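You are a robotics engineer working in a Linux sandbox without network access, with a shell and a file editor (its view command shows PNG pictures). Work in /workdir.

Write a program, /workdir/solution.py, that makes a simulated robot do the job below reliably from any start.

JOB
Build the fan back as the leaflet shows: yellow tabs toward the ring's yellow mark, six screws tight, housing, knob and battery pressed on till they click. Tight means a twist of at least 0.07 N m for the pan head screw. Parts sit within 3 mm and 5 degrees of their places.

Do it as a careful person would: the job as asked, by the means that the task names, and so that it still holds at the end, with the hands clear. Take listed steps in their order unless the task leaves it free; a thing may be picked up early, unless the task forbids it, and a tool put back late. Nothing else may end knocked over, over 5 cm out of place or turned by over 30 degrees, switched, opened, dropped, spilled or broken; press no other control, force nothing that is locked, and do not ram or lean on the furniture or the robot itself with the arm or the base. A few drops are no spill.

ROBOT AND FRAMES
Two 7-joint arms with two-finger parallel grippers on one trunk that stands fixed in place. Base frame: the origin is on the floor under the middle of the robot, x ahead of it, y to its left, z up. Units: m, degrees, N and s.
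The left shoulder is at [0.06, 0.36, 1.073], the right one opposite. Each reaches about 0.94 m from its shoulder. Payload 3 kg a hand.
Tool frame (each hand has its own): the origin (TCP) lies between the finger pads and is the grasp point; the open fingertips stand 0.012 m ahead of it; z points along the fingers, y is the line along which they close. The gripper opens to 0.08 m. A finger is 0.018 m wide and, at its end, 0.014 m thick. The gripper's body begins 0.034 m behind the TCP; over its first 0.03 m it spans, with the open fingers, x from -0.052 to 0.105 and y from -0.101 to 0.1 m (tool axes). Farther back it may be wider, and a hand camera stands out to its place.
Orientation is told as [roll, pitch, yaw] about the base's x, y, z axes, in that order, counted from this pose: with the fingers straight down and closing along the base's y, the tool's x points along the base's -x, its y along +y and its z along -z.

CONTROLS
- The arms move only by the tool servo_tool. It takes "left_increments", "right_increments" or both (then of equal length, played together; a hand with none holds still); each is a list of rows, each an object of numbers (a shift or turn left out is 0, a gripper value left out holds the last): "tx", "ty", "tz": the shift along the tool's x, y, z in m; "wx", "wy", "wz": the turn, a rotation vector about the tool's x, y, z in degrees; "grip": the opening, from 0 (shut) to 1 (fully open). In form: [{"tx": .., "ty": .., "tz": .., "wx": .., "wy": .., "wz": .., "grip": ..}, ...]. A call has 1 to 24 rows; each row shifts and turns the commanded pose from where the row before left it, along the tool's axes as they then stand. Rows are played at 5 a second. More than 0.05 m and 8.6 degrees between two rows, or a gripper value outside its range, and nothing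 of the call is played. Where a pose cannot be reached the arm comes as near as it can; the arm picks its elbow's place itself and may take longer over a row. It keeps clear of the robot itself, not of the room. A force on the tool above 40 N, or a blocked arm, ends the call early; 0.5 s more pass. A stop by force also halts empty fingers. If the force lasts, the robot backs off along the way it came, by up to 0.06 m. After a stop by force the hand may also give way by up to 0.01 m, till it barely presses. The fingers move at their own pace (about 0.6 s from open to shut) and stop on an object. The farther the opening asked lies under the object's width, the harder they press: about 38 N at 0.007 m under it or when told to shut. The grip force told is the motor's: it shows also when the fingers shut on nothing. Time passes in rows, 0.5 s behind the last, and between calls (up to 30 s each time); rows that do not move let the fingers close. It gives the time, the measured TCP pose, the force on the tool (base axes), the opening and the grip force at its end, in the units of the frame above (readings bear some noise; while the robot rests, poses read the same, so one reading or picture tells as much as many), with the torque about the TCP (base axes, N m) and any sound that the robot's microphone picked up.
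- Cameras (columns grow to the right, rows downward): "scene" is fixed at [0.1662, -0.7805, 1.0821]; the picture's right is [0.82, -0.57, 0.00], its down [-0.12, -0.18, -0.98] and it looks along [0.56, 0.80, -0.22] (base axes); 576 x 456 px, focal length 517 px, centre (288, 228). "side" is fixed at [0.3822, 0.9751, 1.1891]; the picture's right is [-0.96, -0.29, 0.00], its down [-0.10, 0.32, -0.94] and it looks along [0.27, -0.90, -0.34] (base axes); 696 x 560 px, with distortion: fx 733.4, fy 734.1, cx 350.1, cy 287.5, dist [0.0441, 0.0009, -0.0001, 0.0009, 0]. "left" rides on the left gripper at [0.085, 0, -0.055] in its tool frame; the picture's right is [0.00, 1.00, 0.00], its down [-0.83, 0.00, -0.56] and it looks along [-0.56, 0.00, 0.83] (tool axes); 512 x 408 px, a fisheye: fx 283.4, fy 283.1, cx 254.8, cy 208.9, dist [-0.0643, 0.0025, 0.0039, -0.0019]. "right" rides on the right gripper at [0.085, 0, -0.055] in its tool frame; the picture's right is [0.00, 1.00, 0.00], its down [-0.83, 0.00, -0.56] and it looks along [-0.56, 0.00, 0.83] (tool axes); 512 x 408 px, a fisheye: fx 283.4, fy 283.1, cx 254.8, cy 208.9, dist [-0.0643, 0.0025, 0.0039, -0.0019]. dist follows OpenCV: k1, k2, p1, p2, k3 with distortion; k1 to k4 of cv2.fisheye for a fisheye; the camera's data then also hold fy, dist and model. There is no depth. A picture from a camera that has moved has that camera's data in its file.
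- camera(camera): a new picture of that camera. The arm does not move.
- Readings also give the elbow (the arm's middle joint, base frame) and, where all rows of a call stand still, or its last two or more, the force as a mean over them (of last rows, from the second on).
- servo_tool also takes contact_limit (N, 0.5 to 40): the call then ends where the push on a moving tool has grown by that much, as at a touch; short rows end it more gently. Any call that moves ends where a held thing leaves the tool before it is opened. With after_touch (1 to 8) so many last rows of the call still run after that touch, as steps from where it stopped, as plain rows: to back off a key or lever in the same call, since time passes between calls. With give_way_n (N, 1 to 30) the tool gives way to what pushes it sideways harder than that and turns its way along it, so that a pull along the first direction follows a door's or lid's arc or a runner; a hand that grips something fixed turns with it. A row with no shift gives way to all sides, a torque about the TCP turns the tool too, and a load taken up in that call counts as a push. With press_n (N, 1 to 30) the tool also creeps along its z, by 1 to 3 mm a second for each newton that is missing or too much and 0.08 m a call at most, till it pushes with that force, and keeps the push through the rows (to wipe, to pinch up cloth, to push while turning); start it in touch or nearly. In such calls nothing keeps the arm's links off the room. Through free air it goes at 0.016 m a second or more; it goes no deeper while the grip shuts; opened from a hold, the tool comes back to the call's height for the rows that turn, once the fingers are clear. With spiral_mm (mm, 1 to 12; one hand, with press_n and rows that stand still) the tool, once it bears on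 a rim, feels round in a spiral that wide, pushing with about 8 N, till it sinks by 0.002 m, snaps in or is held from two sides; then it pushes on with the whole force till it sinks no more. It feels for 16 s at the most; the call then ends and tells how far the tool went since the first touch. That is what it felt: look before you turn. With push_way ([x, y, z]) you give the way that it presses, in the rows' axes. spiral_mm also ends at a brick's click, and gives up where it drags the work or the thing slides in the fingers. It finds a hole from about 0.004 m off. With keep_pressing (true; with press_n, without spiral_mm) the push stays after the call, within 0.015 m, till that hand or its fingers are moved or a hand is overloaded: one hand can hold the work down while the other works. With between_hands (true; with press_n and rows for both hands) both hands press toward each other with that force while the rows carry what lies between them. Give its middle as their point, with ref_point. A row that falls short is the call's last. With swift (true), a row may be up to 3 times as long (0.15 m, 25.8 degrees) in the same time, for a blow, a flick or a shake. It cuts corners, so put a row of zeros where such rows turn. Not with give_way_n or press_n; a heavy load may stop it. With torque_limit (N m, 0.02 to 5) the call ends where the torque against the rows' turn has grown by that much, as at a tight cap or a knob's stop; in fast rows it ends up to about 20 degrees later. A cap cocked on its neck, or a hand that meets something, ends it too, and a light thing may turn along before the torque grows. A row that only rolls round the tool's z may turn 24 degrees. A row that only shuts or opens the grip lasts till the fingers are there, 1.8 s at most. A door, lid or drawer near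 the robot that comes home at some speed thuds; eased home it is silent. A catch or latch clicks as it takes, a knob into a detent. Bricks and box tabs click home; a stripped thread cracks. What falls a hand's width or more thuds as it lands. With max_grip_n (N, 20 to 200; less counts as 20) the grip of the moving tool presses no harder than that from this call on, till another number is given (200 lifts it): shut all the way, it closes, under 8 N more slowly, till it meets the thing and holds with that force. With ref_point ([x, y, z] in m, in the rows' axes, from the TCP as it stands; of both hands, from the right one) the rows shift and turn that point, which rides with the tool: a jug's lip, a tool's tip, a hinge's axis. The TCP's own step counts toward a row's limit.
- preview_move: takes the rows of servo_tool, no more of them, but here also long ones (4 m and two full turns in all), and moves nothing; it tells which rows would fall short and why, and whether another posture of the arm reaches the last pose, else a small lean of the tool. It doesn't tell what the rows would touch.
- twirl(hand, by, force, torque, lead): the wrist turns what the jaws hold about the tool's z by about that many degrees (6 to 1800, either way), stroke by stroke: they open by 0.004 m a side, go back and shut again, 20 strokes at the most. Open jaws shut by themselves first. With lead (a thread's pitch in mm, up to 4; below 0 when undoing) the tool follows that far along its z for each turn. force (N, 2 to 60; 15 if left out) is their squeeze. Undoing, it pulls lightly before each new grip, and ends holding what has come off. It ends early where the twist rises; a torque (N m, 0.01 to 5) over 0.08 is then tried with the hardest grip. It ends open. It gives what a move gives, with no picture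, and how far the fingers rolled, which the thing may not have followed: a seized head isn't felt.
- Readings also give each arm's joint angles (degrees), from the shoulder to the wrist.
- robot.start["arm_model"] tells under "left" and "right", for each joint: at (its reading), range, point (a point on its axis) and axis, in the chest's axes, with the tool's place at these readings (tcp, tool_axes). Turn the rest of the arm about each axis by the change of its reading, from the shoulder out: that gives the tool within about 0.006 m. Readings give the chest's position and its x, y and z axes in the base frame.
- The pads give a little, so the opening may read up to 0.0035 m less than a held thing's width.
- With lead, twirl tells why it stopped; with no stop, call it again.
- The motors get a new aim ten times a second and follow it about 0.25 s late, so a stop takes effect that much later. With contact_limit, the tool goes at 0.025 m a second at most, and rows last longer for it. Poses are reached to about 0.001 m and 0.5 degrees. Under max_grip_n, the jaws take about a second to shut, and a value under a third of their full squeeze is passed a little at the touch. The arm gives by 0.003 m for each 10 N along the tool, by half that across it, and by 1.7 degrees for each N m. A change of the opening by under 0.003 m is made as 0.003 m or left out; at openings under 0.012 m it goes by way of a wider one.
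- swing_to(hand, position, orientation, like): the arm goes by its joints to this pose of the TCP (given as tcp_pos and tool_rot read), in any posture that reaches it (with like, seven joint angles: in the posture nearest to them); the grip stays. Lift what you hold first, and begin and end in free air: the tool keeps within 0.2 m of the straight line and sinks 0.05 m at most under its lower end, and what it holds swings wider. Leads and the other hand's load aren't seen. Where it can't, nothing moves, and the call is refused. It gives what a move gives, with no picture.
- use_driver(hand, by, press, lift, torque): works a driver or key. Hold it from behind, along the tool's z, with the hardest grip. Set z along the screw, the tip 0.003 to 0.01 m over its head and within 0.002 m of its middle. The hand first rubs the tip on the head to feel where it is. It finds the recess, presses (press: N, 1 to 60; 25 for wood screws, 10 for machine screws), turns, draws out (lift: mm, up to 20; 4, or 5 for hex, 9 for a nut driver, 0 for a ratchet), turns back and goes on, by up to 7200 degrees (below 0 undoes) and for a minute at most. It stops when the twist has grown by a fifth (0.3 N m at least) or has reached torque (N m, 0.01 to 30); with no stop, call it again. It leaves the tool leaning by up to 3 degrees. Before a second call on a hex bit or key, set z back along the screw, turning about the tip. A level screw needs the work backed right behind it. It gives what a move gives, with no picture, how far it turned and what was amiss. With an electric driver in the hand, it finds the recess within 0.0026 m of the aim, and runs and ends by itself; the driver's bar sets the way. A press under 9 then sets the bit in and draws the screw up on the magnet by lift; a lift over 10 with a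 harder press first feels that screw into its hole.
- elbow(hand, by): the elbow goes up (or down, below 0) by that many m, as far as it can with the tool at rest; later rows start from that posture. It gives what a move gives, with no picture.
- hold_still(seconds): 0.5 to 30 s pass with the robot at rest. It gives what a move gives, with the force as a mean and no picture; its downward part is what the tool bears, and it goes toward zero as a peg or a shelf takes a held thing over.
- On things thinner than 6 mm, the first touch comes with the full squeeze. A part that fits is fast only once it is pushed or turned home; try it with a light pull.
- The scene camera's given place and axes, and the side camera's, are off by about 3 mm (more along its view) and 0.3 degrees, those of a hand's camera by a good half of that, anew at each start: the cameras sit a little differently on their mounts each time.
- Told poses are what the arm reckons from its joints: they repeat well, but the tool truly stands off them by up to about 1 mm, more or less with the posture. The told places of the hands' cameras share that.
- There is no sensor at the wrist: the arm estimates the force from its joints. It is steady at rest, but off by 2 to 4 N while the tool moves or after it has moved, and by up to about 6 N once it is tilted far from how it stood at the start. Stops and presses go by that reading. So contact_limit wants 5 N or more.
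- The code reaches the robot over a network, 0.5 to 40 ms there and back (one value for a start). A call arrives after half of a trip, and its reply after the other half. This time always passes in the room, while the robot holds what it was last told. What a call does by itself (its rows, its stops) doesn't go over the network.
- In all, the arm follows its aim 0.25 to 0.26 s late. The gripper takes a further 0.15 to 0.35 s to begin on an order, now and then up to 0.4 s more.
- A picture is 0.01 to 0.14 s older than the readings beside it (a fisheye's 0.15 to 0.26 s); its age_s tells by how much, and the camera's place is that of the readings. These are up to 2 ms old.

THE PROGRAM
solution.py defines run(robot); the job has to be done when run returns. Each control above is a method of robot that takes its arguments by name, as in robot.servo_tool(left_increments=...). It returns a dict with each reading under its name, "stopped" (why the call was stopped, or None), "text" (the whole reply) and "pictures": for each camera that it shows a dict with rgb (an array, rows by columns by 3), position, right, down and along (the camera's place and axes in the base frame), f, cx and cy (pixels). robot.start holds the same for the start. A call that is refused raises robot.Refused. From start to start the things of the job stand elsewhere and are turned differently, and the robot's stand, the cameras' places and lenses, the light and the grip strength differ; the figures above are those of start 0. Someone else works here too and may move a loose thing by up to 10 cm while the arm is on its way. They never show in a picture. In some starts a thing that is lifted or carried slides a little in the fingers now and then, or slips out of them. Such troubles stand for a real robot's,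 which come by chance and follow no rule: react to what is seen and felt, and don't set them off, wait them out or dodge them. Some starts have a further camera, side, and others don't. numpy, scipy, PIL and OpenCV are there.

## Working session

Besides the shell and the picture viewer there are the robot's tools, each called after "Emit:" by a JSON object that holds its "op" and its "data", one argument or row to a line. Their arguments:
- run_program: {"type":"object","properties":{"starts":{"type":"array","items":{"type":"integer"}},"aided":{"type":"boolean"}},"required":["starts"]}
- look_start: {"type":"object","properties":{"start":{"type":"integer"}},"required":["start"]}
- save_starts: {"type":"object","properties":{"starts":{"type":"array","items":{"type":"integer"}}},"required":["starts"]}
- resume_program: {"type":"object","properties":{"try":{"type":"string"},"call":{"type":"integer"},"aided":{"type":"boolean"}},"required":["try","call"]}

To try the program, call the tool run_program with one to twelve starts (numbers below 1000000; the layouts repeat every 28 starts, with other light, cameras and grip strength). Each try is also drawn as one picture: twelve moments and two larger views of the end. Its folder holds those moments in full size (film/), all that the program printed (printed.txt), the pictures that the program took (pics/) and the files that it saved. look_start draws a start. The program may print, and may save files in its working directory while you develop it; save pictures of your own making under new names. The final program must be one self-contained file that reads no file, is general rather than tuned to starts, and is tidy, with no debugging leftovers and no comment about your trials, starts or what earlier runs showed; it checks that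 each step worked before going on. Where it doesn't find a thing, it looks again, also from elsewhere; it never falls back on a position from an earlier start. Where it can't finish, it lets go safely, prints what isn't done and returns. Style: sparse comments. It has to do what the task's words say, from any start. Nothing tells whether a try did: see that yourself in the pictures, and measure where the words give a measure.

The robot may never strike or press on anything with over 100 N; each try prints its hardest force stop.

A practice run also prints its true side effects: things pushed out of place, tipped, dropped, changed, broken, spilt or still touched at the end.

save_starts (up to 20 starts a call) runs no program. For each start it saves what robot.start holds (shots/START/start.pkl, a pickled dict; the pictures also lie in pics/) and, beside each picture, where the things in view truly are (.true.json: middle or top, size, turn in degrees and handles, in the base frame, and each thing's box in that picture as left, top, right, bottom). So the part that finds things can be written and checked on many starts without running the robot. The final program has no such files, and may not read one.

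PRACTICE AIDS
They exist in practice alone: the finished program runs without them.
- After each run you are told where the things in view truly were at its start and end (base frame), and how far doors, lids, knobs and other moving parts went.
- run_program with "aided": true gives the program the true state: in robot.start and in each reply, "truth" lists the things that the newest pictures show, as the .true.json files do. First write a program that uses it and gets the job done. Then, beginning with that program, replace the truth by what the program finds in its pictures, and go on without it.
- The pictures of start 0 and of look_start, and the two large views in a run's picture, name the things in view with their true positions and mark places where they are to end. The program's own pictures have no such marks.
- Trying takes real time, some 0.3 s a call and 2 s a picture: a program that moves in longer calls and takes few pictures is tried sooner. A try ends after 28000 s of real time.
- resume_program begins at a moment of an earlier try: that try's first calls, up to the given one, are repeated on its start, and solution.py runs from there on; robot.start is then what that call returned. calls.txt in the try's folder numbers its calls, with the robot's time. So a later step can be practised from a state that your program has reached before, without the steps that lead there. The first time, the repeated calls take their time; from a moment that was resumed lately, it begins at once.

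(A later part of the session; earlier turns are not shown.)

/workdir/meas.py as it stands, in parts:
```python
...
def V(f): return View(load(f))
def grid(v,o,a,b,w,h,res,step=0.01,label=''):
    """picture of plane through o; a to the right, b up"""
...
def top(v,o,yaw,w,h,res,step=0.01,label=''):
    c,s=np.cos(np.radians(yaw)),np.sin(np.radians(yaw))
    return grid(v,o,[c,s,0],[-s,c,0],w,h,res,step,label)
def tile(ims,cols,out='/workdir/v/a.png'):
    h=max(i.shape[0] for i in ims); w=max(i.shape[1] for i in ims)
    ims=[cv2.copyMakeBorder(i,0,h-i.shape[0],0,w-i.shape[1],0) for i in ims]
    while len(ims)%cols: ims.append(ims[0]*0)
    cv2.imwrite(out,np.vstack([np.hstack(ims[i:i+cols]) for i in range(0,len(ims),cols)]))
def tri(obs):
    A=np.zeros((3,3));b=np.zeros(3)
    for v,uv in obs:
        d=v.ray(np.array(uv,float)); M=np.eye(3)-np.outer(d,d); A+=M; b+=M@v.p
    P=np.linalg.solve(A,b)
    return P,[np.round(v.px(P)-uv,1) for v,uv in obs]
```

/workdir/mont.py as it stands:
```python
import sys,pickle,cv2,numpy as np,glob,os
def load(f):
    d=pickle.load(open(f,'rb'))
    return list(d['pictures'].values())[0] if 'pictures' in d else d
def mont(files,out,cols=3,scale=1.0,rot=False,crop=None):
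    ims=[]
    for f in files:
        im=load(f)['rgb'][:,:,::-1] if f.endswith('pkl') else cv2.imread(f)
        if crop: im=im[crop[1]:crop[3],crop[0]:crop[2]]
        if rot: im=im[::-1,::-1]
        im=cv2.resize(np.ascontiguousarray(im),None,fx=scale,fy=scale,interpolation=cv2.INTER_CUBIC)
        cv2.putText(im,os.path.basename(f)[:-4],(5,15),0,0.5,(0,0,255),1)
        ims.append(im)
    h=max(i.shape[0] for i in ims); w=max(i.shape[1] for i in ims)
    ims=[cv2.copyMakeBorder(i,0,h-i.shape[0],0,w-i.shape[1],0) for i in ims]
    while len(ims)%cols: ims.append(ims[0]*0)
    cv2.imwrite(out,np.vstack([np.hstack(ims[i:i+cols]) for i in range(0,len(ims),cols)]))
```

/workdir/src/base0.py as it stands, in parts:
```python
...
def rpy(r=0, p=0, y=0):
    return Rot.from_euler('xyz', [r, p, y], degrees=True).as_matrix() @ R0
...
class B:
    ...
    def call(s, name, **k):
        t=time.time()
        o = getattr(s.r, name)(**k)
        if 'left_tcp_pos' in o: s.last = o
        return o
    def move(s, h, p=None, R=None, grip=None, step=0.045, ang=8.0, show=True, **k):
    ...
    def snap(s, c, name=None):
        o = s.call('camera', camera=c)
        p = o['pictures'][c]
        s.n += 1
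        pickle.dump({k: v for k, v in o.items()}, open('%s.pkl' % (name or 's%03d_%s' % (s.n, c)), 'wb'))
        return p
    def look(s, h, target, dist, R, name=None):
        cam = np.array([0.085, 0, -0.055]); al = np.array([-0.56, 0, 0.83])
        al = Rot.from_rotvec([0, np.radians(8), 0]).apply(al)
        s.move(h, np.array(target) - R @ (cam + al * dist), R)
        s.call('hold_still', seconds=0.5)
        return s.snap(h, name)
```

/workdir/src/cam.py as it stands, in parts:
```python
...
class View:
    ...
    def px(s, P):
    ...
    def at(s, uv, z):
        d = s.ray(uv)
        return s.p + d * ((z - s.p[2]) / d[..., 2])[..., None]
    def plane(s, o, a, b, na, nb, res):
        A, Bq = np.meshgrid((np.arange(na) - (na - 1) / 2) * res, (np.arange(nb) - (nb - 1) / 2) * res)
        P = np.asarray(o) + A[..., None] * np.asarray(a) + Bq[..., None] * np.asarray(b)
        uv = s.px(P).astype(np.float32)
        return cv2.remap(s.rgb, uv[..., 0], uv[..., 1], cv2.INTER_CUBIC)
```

View /workdir/v/a.png

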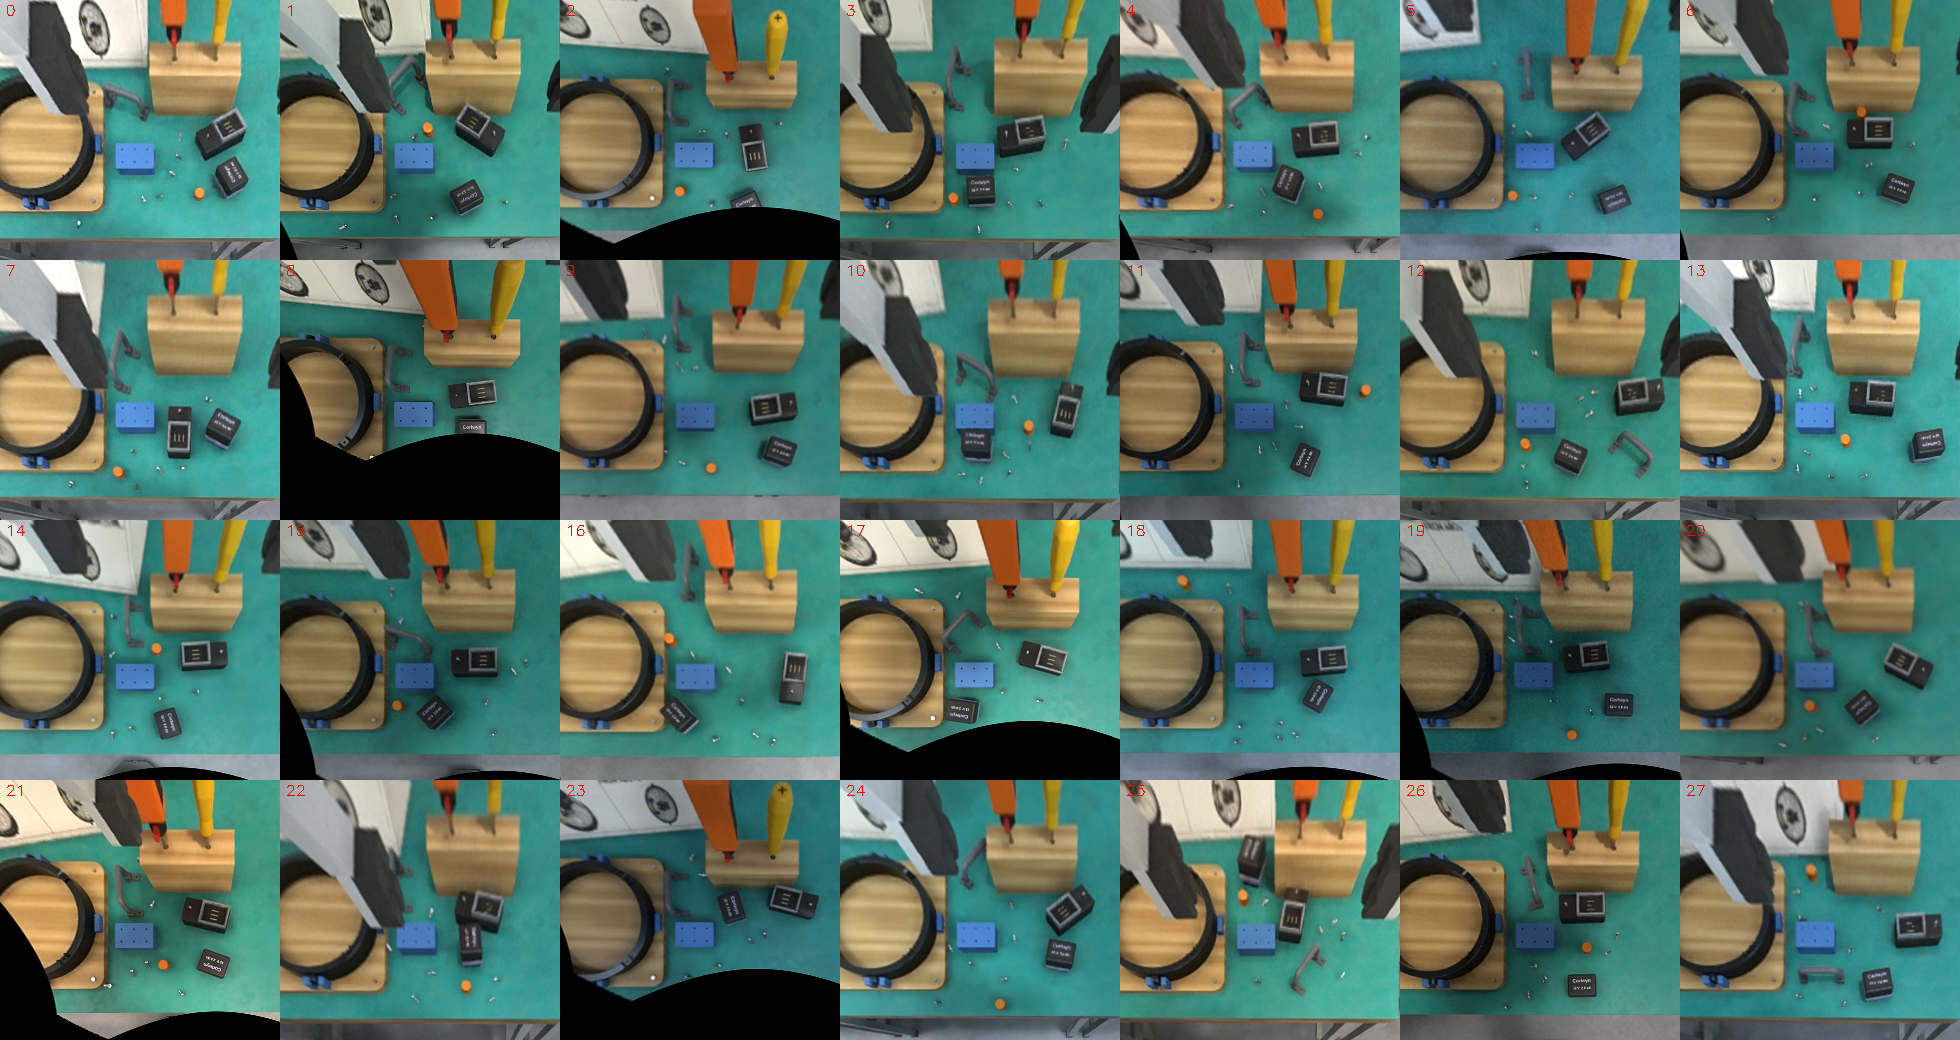

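```bash
cd /workdir && cat > m1.py <<'E'
from meas import *
r='runs/003_start2/'
def dark(v,P,rad=0.006,res=0.0002):
    P=np.array(P,float)
    for it in range(3):
        n=int(2*rad/res)|1
        im=v.plane(P,[1,0,0],[0,1,0],n,n,res).astype(float).mean(2)
        g=cv2.GaussianBlur(im,(0,0),5)
        j,i=np.unravel_index(g.argmin(),g.shape)
        bg=np.median(im); m=(im<(bg+g.min())/2).astype(np.uint8)
        _,lab=cv2.connectedComponents(m); m=lab==lab[j,i]
        jj,ii=np.nonzero(m)
        P=P+np.array([ii.mean()-(n-1)/2,jj.mean()-(n-1)/2,0])*res
    return v.px(P),2*np.sqrt(m.sum()/np.pi)*res
def T(names,P,rad=0.006):
    obs=[];ds=[]
    for n in names.split():
        v=V(r+n+'.pkl'); uv,d=dark(v,P,rad); obs.append((v,uv)); ds.append(round(d*1000,1))
    Q,e=tri(obs); print(np.round(Q*1000,1),'err',np.round([np.hypot(*x) for x in e],1),'dia',ds); return Q
if __name__=='__main__':
    print('ring')
    T('ring0 ring_0 ring_4',[.605+.09,.1+.09,.787])
    T('ring0 ring_1 ring_4 ring_5',[.605-.09,.1+.09,.787])
    T('ring0 ring_2 ring_5',[.605-.09,.1-.09,.787])
    T('ring0 ring_3',[.605+.09,.1-.09,.787])
    print('block')
    v=V(r+'block0.pkl')
    for u,w in [(910,765),(984,765),(1059,765),(906,839),(983,839),(1061,839)]:
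        P=v.at([511-(u-666)/1.3,407-(w-530)/1.3],.77)
        T('block0 hous0 parts0',P)
    print('tabs')
    v=V(r+'guard0.pkl')
    for u,w in [(861,853),(957,972)]:
        P=v.at([511-(u-666)/1.3,407-(w-530)/1.3],.817)
        Q=T('guard0 guard1 guard2 guard3',P,0.008)
        print(Rot.from_euler('z',51,degrees=True).apply(Q-[.604,.462,.75]))
    v=V(r+'guard0.pkl')
    tile([top(V(r+'ring0.pkl'),[.605,.1,.787],-90,.34,.34,.0005,.02,'ring .787'),top(v,[.604,.462,.752],-51,.34,.34,.0005,.02,'guard .752'),top(v,[.604,.462,.822],-51,.238,.238,.00035,.01,'guard .822')],3)
E
python3 m1.py
```

```text
ring
[697.4 190.8 788.5] err [0.3 0.5 0.4] dia [np.float64(4.3), np.float64(4.6), np.float64(4.5)]
[512.5 190.6 790.7] err [1.2 2.1 4.9 1.5] dia [np.float64(4.3), np.float64(4.6), np.float64(13.8), np.float64(4.6)]
[513.5   6.8 788.8] err [0.1 0.2 0.2] dia [np.float64(4.2), np.float64(4.6), np.float64(4.6)]
[697.1   7.  789.2] err [0.1 0.2] dia [np.float64(4.4), np.float64(4.6)]
block
[ 590.1 -104.6  769.4] err [1.  0.1 0.4] dia [np.float64(4.2), np.float64(4.1), np.float64(4.3)]
[ 590.  -134.5  769.2] err [1.1 0.  0.4] dia [np.float64(4.3), np.float64(4.1), np.float64(4.3)]
[ 590.1 -164.4  769.1] err [1.1 0.2 0.6] dia [np.float64(4.2), np.float64(4.1), np.float64(4.3)]
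[ 560.2 -104.4  769.3] err [1.1 0.  0.4] dia [np.float64(4.2), np.float64(4.1), np.float64(4.2)]
[ 560.1 -134.2  768.8] err [0.8 0.  0.3] dia [np.float64(4.0), np.float64(4.2), np.float64(4.1)]
[ 560.1 -164.3  768.9] err [1.3 0.5 0.7] dia [np.float64(4.3), np.float64(4.0), np.float64(4.5)]
tabs
[595.7 543.4 820.5] err [0.5 0.6 3.2 1.6] dia [np.float64(5.0), np.float64(4.9), np.float64(4.8), np.float64(4.8)]
[-0.06851509  0.0448078   0.07048115]
[525.  486.2 820.7] err [0.9 1.1 2.6 1.9] dia [np.float64(4.8), np.float64(4.9), np.float64(4.9), np.float64(4.7)]
[-0.0685765  -0.04618478  0.07067871]
```

View /workdir/v/a.png

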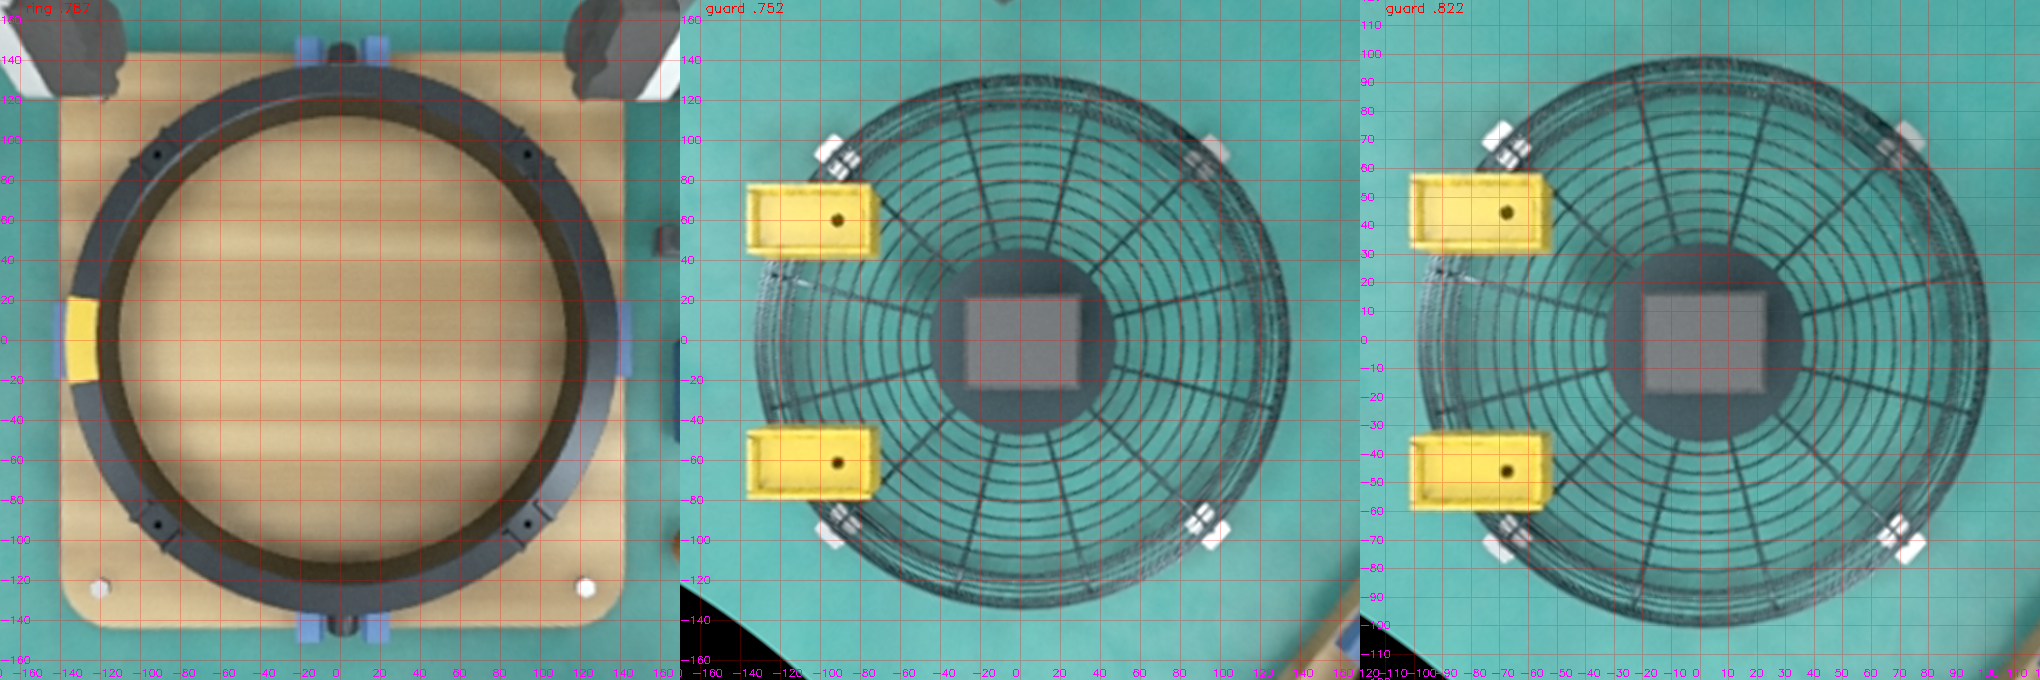

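```bash
cd /workdir
cat src/base0.py > solution.py; cat >> solution.py <<'E'
def run(robot):
    b = B(robot)
    b.move('right', [0.5, -0.08, 1.05], rpy(0, 0, 0))
    for k in range(3):
        o = b.move('right', [0.5, -0.08, 1.05], rpy(0, 0, 0))
    for ax in ('tx', 'ty', 'tz'):
        for d in [0.0002] * 5 + [-0.0002] * 7:
            o = b.call('servo_tool', right_increments=[{ax: d}]); print(ax, d, o['right_tcp_pos'], o['right_contact_force'])
    b.look('left', [0.48, -0.08, 1.11], 0.33, rpy(0, -56, -90), 'hand_side')
    b.move('right', [0.5, -0.08, 1.05], rpy(0, 0, 90))
    b.call('hold_still', seconds=0.5); b.snap('left', 'hand_front')
    b.look('left', [0.5, -0.08, 1.04], 0.17, rpy(0, -56, -90), 'fing_front')
    b.move('right', grip=0); b.call('hold_still', seconds=0.5); b.snap('left', 'fing_front_shut'); b.snap('right', 'own_shut')
    b.look('left', [0.5, -0.08, 1.02], 0.24, rpy(0, -56, -90))
    b.move('right', [0.5, -0.08, 1.05], rpy(0, 0, 0))
    b.look('left', [0.5, -0.08, 1.0], 0.17, rpy(0, -70, -90), 'fing_side')
    b.look('left', [0.5, -0.08, 1.0], 0.26, rpy(0, -70, -90))
    o = robot.preview_move(right_increments=[{'tx': -0.2}, {'tx': -0.2}, {'tx': -0.2}]); print(o)
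    o = robot.preview_move(right_increments=[{'ty': 0.1}, {'ty': 0.1}]); print(o['text'])
    o = robot.preview_move(right_increments=[{'wz': 170}, {'wz': 170}]); print(o['text'])
    o = robot.preview_move(right_increments=[{'tz': 0.1}]); print(o['text'])
    print([t for t in robot.start['truth'] if 'pan' in t['name']])
    b.move('right', [0.44, -0.3, 0.95], rpy(0, 0, 0), grip=1)
    b.move('right', [0.398, -0.286, 0.80], rpy(0, 0, 0)); b.call('hold_still', seconds=0.5); b.snap('right', 'screw1')
    b.move('right', [0.44, -0.286, 0.79], rpy(0, 0, 0)); b.call('hold_still', seconds=0.5); b.snap('right', 'screw2')
    b.move('right', [0.5, -0.283, 1.03], rpy(0, 0, 0))
    b.move('right', [0.679, -0.283, 1.03], rpy(0, 0, 0))
    b.move('right', [0.679, -0.283, 0.95], rpy(0, 0, 0), step=0.02)
    o = b.move('right', grip=0); print(o['text'])
    o = b.move('right', [0.679, -0.283, 1.07], rpy(0, 0, 0), step=0.02)
    o = b.call('hold_still', seconds=1); print(o['text'])
    b.move('right', [0.5, -0.08, 1.15], rpy(0, 0, 0))
    b.call('hold_still', seconds=0.5); b.snap('left', 'drv_side'); b.snap('right', 'drv_own')
    b.look('left', [0.5, -0.08, 0.96], 0.15, rpy(0, -60, -90), 'bit')
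    print(b.last['truth'])
E
```

```text
(no output)
```

Emit:
{"op": "run_program", "data": {
  "starts": [17],
  "aided": true
}}

```text
start 17: the program ran to its end; ended at 75 s after 87 calls; force stops 0; side effects: fb drivers power is still touched; picture: runs/004_start17/film.png
truly, at the start (base frame, m): domed wire guard middle [0.524, 0.42, 0.787], turned 9.0 degrees; short carry handle middle [0.63, -0.156, 0.773], turned -131.0 degrees; pan head screw middle [0.601, -0.239, 0.754], turned 30.0 degrees; pan head screw middle [0.488, -0.253, 0.754], turned -35.0 degrees; pan head screw middle [0.461, -0.345, 0.754], turned -91.0 degrees; pan head screw middle [0.74, -0.038, 0.753], turned 5.0 degrees; pan head screw middle [0.728, -0.139, 0.754], turned -19.0 degrees; pan head screw middle [0.398, -0.286, 0.753], turned -108.0 degrees; control housing middle [0.566, -0.35, 0.766], turned -106.0 degrees; ribbed speed knob middle [0.373, -0.328, 0.758], turned 162.0 degrees; small battery middle [0.439, -0.162, 0.772], turned 81.0 degrees; electric cross screwdriver middle [0.679, -0.283, 0.909], turned -90.0 degrees; cross screwdriver middle [0.68, -0.366, 0.851], turned -90.0 degrees; way bar (green end pushed in: it drives in; red: o middle [0.674, -0.283, 0.858], slid to 0.005 (shut -0.005, open 0.005); rim ring middle [0.555, 0.05, 0.778], turned -90.0 degrees; electric cross screwdriver shaft middle [0.68, -0.283, 0.805], turned to -0.0 degrees (shut 0.0, open 360.0)
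truly, at the end (base frame, m): domed wire guard middle [0.524, 0.42, 0.787], turned 9.0 degrees; short carry handle middle [0.63, -0.156, 0.773], turned -131.0 degrees; pan head screw middle [0.601, -0.239, 0.754], turned 30.0 degrees; pan head screw middle [0.488, -0.253, 0.754], turned -35.0 degrees; pan head screw middle [0.461, -0.345, 0.754], turned -91.0 degrees; pan head screw middle [0.74, -0.038, 0.753], turned 5.0 degrees; pan head screw middle [0.728, -0.139, 0.754], turned -19.0 degrees; pan head screw middle [0.398, -0.286, 0.753], turned -108.0 degrees; control housing middle [0.566, -0.35, 0.766], turned -106.0 degrees; ribbed speed knob middle [0.373, -0.328, 0.758], turned 162.0 degrees; small battery middle [0.439, -0.162, 0.772], turned 81.0 degrees; electric cross screwdriver middle [0.5, -0.08, 1.11], turned -90.0 degrees; electric cross screwdriver shaft middle [0.5, -0.08, 1.006], turned to 0.0 degrees (shut 0.0, open 360.0); way bar (green end pushed in: it drives in; red: o middle [0.495, -0.08, 1.06], slid to 0.005 (shut -0.005, open 0.005); rim ring middle [0.555, 0.05, 0.778], turned -90.0 degrees; cross screwdriver middle [0.68, -0.366, 0.851], turned -90.0 degrees
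truly, parts that move: way bar (green end pushed in: it drives in; red: o slides from -5 (shut) to 5 (open) mm: 5 at the start, 5 to 5 on the way, 5 at the end; electric cross screwdriver shaft turns from 0 (shut) to 360 (open) degrees: -0 at the start, -0 to -0 on the way, 0 at the end
-60.1, -89.8] F [1.7, -1.0, -1.1] w 0.08 None t 73.9 []
[{'name': 'domed wire guard', 'centre': [0.524, 0.42, 0.787], 'size': [0.241, 0.241, 0.074], 'yaw': 9.0, 'tilt': 0, 'foot_top_z': [0.75, 0.824]}, {'name': 'short carry handle', 'centre': [0.63, -0.156, 0.773], 'size': [0.04, 0.112, 0.046], 'yaw': -131.0, 'tilt': 0, 'foot_top_z': [0.75, 0.796]}, {'name': 'pan head screw', 'centre': [0.601, -0.239, 0.754], 'size': [0.009, 0.009, 0.018], 'yaw': 30.0, 'tilt': 79, 'foot_top_z': [0.747, 0.76]}, {'name': 'pan head screw', 'centre': [0.488, -0.253, 0.754], 'size': [0.009, 0.009, 0.018], 'yaw': -35.0, 'tilt': 79, 'foot_top_z': [0.747, 0.76]}, {'name': 'pan head screw', 'centre': [0.461, -0.345, 0.754], 'size': [0.009, 0.009, 0.018], 'yaw': -91.0, 'tilt': 79, 'foot_top_z': [0.747, 0.76]}, {'name': 'pan head screw', 'centre': [0.74, -0.038, 0.753], 'size': [0.009, 0.009, 0.018], 'yaw': 5.0, 'tilt': 80, 'foot_top_z': [0.746, 0.761]}, {'name': 'pan head screw', 'centre': [0.728, -0.139, 0.754], 'size': [0.009, 0.009, 0.018], 'yaw': -19.0, 'tilt': 79, 'foot_top_z': [0.747, 0.76]}, {'name': 'pan head screw', 'centre': [0.398, -0.286, 0.753], 'size': [0.009, 0.009, 0.018], 'yaw': -108.0, 'tilt': 80, 'foot_top_z': [0.746, 0.761]}, {'name': 'control housing', 'centre': [0.566, -0.35, 0.766], 'size': [0.11, 0.056, 0.033], 'yaw': -106.0, 'tilt': 0, 'foot_top_z': [0.75, 0.783]}, {'name': 'ribbed speed knob', 'centre': [0.373, -0.328, 0.758], 'size': [0.024, 0.023, 0.017], 'yaw': 162.0, 'tilt': 0, 'foot_top_z':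 [0.75, 0.767]}, {'name': 'small battery', 'centre': [0.439, -0.162, 0.772], 'size': [0.065, 0.051, 0.044], 'yaw': 81.0, 'tilt': 0, 'foot_top_z': [0.75, 0.794]}, {'name': 'electric cross screwdriver', 'centre': [0.5, -0.08, 1.11], 'size': [0.042, 0.042, 0.134], 'yaw': -90.0, 'tilt': 0, 'foot_top_z': [1.043, 1.177]}, {'name': 'electric cross screwdriver shaft', 'centre': [0.5, -0.08, 1.006], 'moves': 'turns', 'axis': [0.0, 0.0, 1.0], 'pivot': [0.5, -0.08, 0.957], 'now': 0.0, 'shut_open': [0.0, 360.0]}, {'name': 'way bar (green end pushed in: it drives in; red: o', 'centre': [0.495, -0.08, 1.06], 'moves': 'slides', 'axis': [-1.0, 0.0, 0.0], 'now': 0.005, 'shut_open': [-0.005, 0.005]}, {'name': 'rim ring', 'centre': [0.555, 0.05, 0.778], 'size': [0.276, 0.302, 0.032], 'yaw': -90.0, 'tilt': 0, 'foot_top_z': [0.762, 0.794]}, {'name': 'cross screwdriver', 'centre': [0.68, -0.366, 0.851], 'size': [0.032, 0.028, 0.19], 'yaw': -90.0, 'tilt': 1, 'foot_top_z': [0.756, 0.946]}]
```

```bash
cd /workdir && grep -v "^\[{" runs/004_start17/printed.txt | grep -v -E "^(left_|chest|right_elbow|right_joint)" | cut -c1-700 | awk 'NR<=4 || NR>40 {print; next} {printf "%s %s%s%s | ", $1,$3,$4,$5}'; python3 -c "
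from mont import *
r='runs/004_start17/'
mont([r+x+'.pkl' for x in 'hand_side hand_front fing_front fing_front_shut own_shut fing_side screw1 screw2 drv_side drv_own bit'.split()],'v/a.png',4,1,True)
"
```

```text
right aim [ 0.5  -0.08  1.05] [0. 0. 0.] got [0.5003, -0.0795, 1.0499] [-0.2, 0.0, -0.1] F [1.0, 0.5, 0.5] w 0.08 None t 1.8 []
right aim [ 0.5  -0.08  1.05] [0. 0. 0.] got [0.5004, -0.0799, 1.0501] [0.0, 0.0, 0.0] F [0.7, 1.4, 0.8] w 0.08 None t 2.5 []
right aim [ 0.5  -0.08  1.05] [0. 0. 0.] got [0.4998, -0.0808, 1.0501] [0.0, 0.0, 0.0] F [0.2, 1.2, 1.8] w 0.08 None t 3.2 []
right aim [ 0.5  -0.08  1.05] [0. 0. 0.] got [0.4997, -0.0793, 1.05] [0.0, 0.0, 0.0] F [0.4, 0.8, 2.2] w 0.08 None t 4.0 []
tx [0.4998,-0.0793,1.05] | tx [0.4998,-0.0793,1.05] | tx [0.4998,-0.0793,1.05] | tx [0.4993,-0.0797,1.0498] | tx [0.4993,-0.0797,1.0498] | tx [0.4993,-0.0797,1.0498] | tx [0.4993,-0.0797,1.0498] | tx [0.4993,-0.0797,1.0498] | tx [0.4993,-0.0797,1.0498] | tx [0.4993,-0.0797,1.0498] | tx [0.4993,-0.0797,1.0498] | tx [0.501,-0.0799,1.0498] | ty [0.5009,-0.0798,1.0498] | ty [0.5001,-0.079,1.0498] | ty [0.5001,-0.0791,1.0498] | ty [0.5001,-0.079,1.0498] | ty [0.5001,-0.079,1.0498] | ty [0.5001,-0.079,1.0498] | ty [0.5001,-0.079,1.0498] | ty [0.5001,-0.079,1.0498] | ty [0.5001,-0.079,1.0498] | ty [0.5001,-0.079,1.0498] | ty [0.5011,-0.08,1.0499] | ty [0.501,-0.0799,1.0499] | tz [0.501,-0.0799,1.0499] | tz [0.501,-0.0799,1.0499] | tz [0.5008,-0.0798,1.0488] | tz [0.5008,-0.0798,1.0489] | tz [0.5008,-0.0798,1.0489] | tz [0.5008,-0.0798,1.0489] | tz [0.5008,-0.0798,1.0489] | tz [0.5008,-0.0798,1.0489] | tz [0.5008,-0.0798,1.0489] | tz [0.5006,-0.08,1.0499] | tz [0.5006,-0.0799,1.0499] | tz [0.5006,-0.0799,1.0499] | left aim [0.48   0.1541 1.1957] [  0. -56. -90.] got [0.48,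 0.1536, 1.1958] [0.2, -56.0, -90.2] F [1.5, -1.6, -0.6] w 0.08 None t 33.2 []
right aim [ 0.5  -0.08  1.05] [ 0.  0. 90.] got [0.5, -0.0803, 1.0501] [0.0, -0.3, 90.4] F [1.5, 1.1, 1.2] w 0.08 None t 37.2 []
left aim [ 0.5    -0.0046  1.1034] [  0. -56. -90.] got [0.4999, -0.0047, 1.1033] [-0.2, -56.1, -90.0] F [2.0, -0.7, -0.3] w 0.08 None t 39.8 []
right aim [ 0.5003 -0.0804  1.0501] [ 0.  -0.3 90.2] got [0.5003, -0.0804, 1.0501] [0.0, -0.3, 90.2] F [1.0, 0.5, 1.1] w 0.0 None t 42.5 []
left aim [0.5    0.0648 1.0931] [  0. -56. -90.] got [0.4997, 0.0649, 1.0932] [0.5, -55.9, -90.5] F [1.7, -2.2, -0.2] w 0.08 None t 44.5 []
right aim [ 0.5  -0.08  1.05] [0. 0. 0.] got [0.5006, -0.0805, 1.05] [-0.1, 0.0, -0.4] F [0.9, 1.3, 0.3] w 0.0 None t 48.5 []
left aim [0.5    0.0085 1.0432] [ -0. -70. -90.] got [0.4999, 0.009, 1.0441] [-0.4, -70.0, -89.4] F [1.4, -0.8, 0.6] w 0.08 None t 49.5 []
left aim [0.5    0.0981 1.0338] [ -0. -70. -90.] got [0.501, 0.0972, 1.0338] [0.3, -70.2, -90.4] F [1.5, -1.9, -1.0] w 0.08 None t 52.2 []
{'stopped': None, 'text': 'right hand would fall short: row 2, 3 (row 2: the arm is stretched; short by 0.109 m and 0.0 degrees; no clear posture reaches the last pose from here)', 'right hand would fall short': 'row 2, 3 (row 2: the arm is stretched; short by 0.109 m and 0.0 degrees; no clear posture reaches the last pose from here)', 'truth': [{'name': 'domed wire guard', 'centre': [0.524, 0.42, 0.787], 'size': [0.241, 0.241, 0.074], 'yaw': 9.0, 'tilt': 0, 'foot_top_z': [0.75, 0.824]}, {'name': 'short carry handle', 'centre': [0.63, -0.156, 0.773], 'size': [0.04, 0.112, 0.046], 'yaw': -131.0, 'tilt': 0, 'foot_top_z': [0.75, 0.796]}, {'name': 'pan head screw', 'centre': [0.601, -0.239, 0.75
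every row is in reach
right hand would fall short: row 1, 2 (row 1: joint 2, 7 at its end (1 is at the shoulder); short by 0.001 m and 34.0 degrees; another posture of the arm reaches the last pose)
every row is in reach
right aim [ 0.44 -0.3   0.95] [0. 0. 0.] got [0.4392, -0.3, 0.9503] [0.2, -0.1, 0.1] F [0.9, 2.0, 0.6] w 0.0798 None t 55.1 []
right aim [ 0.398 -0.286  0.8  ] [0. 0. 0.] got [0.398, -0.2862, 0.8001] [0.0, 0.0, 0.1] F [1.7, 1.0, 0.2] w 0.0798 None t 56.4 []
right aim [ 0.44  -0.286  0.79 ] [0. 0. 0.] got [0.4406, -0.2869, 0.7901] [-0.3, 0.3, -0.4] F [-1.0, 1.9, 1.5] w 0.0798 None t 58.2 []
right aim [ 0.5   -0.283  1.03 ] [0. 0. 0.] got [0.4993, -0.2833, 1.0301] [0.2, -0.1, 0.1] F [1.4, 3.1, 1.4] w 0.0798 None t 61.1 []
right aim [ 0.679 -0.283  1.03 ] [0. 0. 0.] got [0.6791, -0.2825, 1.03] [-0.3, 0.2, 0.0] F [-0.2, -0.1, 1.1] w 0.0798 None t 62.5 []
right aim [ 0.679 -0.283  0.95 ] [0. 0. 0.] got [0.6795, -0.2826, 0.9502] [0.1, -0.3, 0.0] F [0.3, 2.0, 1.4] w 0.0798 None t 64.0 []
right aim [ 0.6795 -0.2826  0.9502] [ 0.1 -0.3  0. ] got [0.6793, -0.2829, 0.9494] [0.1, -0.2, 0.0] F [0.7, 1.8, 0.8] w 0.0419 None t 65.5 []
clock: 65.5
right_tcp_pos: [0.6793, -0.2829, 0.9494]
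right_tool_rot: [0.1, -0.2, 0.0]
right_contact_force: [0.7, 1.8, 0.8]
right_mean force: [0.67, 1.83, 0.91]
right_wrist_torque: [-0.2, -0.1, 0.02]
right_width: 0.0419
right_gripper_force: 38.9
right joints allow a turn about the tool's z of: [120.0, -250.0]
right aim [ 0.679 -0.283  1.07 ] [0. 0. 0.] got [0.6785, -0.2833, 1.0702] [0.1, -0.2, 0.0] F [-0.4, 1.3, -1.7] w 0.0419 None t 67.4 []
clock: 69.0
right_tcp_pos: [0.6786, -0.2833, 1.0701]
right_tool_rot: [0.1, -0.2, 0.0]
right_contact_force: [-0.5, 1.3, -1.4]
right_mean force: [-0.48, 1.28, -1.49]
right_wrist_torque: [-0.05, -0.27, 0.0]
right_width: 0.0419
right_gripper_force: 39.1
right aim [ 0.5  -0.08  1.15] [0. 0. 0.] got [0.5004, -0.0805, 1.1506] [0.0, 0.1, 0.0] F [0.3, 2.1, -2.9] w 0.0419 None t 70.9 []
left aim [ 0.5    -0.0203  1.0166] [ -0. -60. -90.] got [0.4993, -0.0188, 1.016] [0.1, -60.1, -89.8] F [1.7, -1.0, -1.1] w 0.08 None t 73.9 []
```

View /workdir/v/a.png

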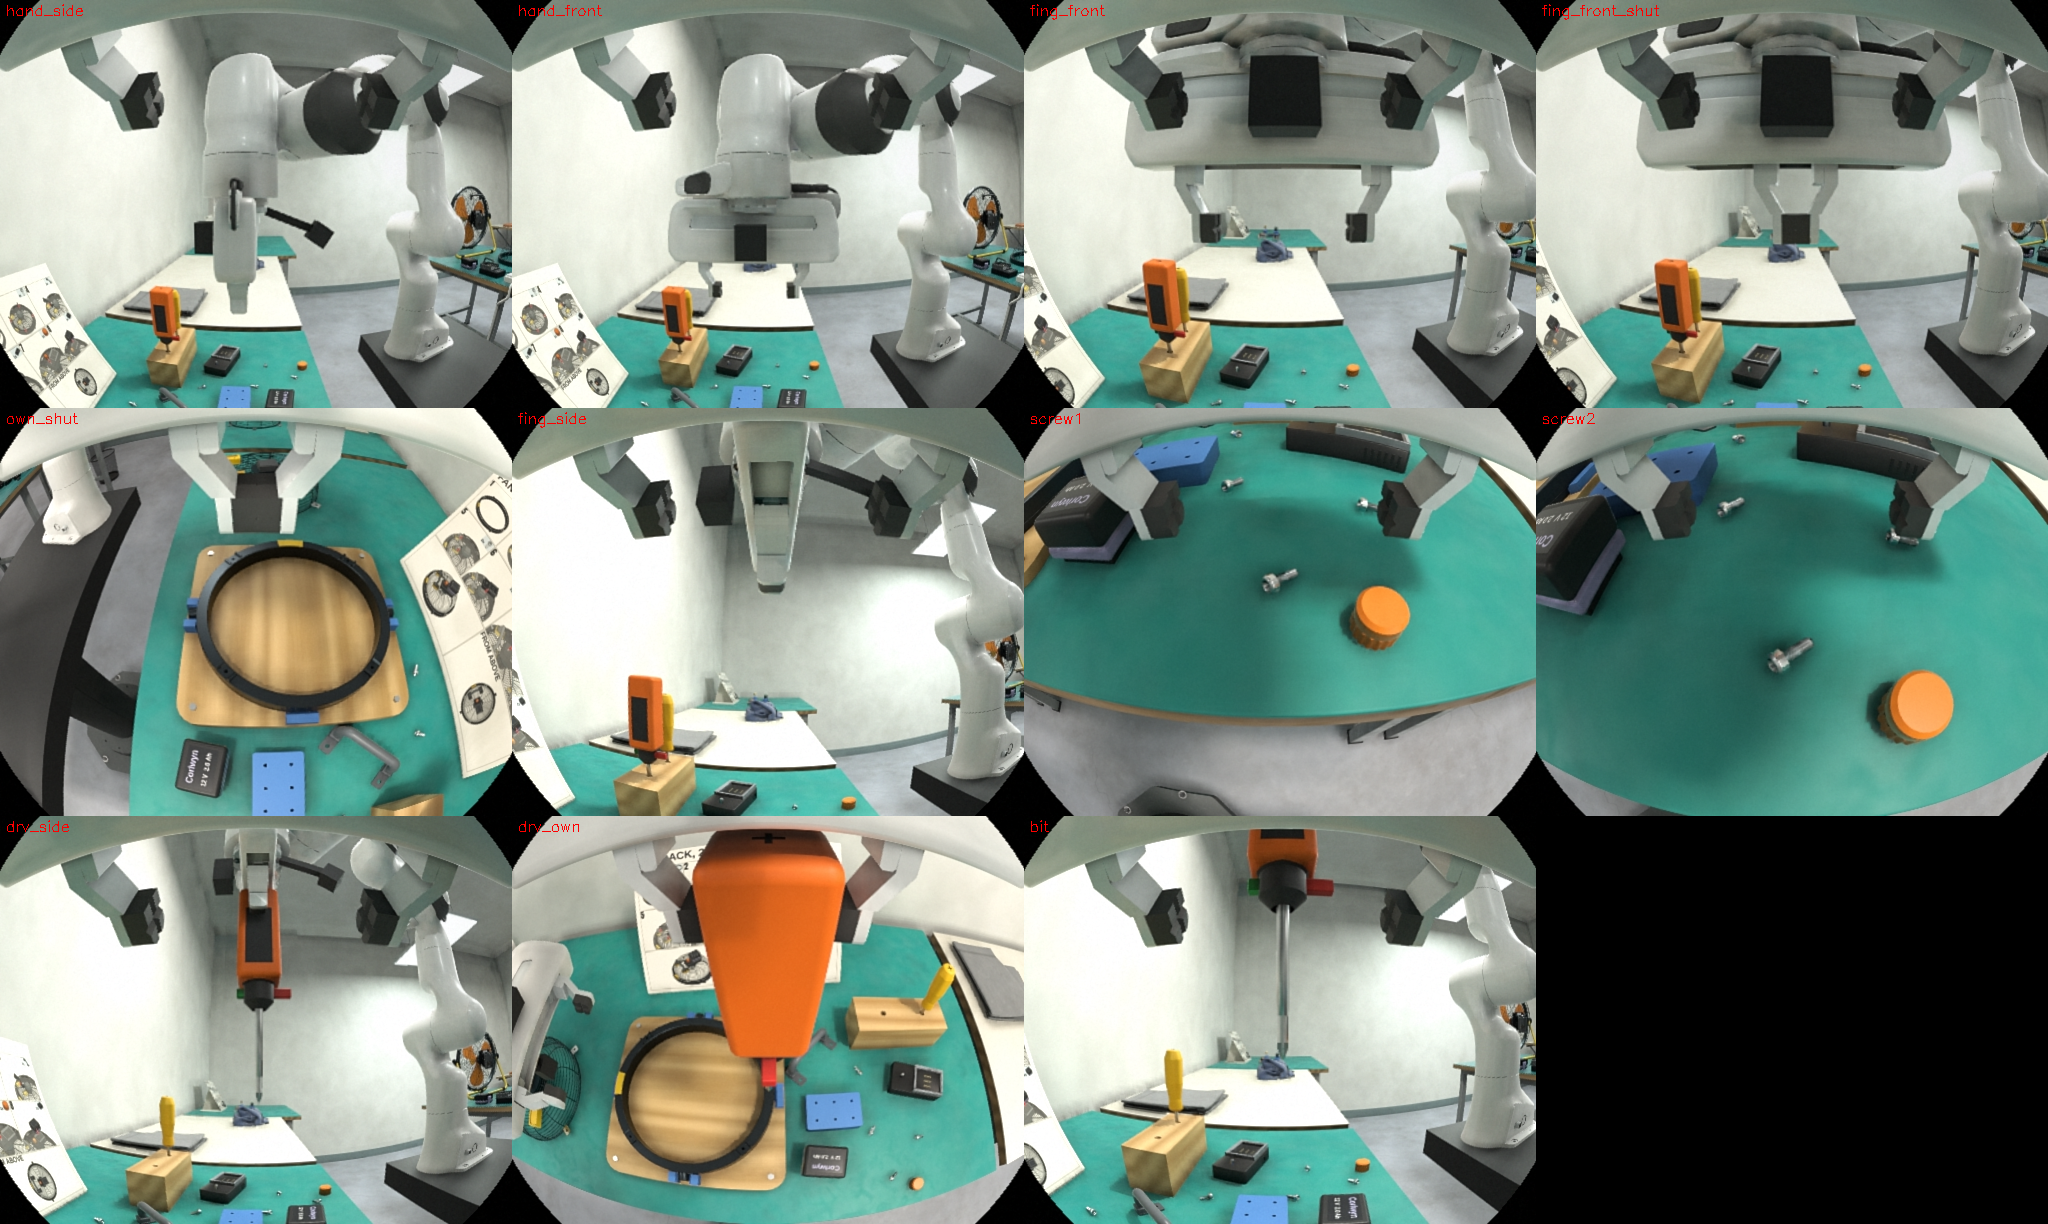

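```bash
cd /workdir && python3 -c "
from meas import *
r='runs/004_start17/'
a=grid(V(r+'hand_side.pkl'),[.5,-.08,1.05+.14],[-1,0,0],[0,0,1],.36,.36,.0006,.02,'side, z0=+140')
b=grid(V(r+'hand_front.pkl'),[.5,-.08,1.05+.14],[-1,0,0],[0,0,1],.3,.36,.0006,.02,'front')
c=grid(V(r+'fing_front_shut.pkl'),[.5003,-.08+.009,1.05],[-1,0,0],[0,0,1],.06,.09,.00015,.005,'shut')
d=grid(V(r+'drv_side.pkl'),[.5,-.08,1.07],[-1,0,0],[0,0,1],.1,.3,.0005,.01,'drv z0=1.07')
e=top(V(r+'screw2.pkl'),[.398,-.286,.753],-108+45,.03,.04,.00007,.002,'screw')
cv2.imwrite('v/a.png',np.hstack([x[:571] for x in (a,b,c,d,e)]))
"
```

```text
(no output)
```

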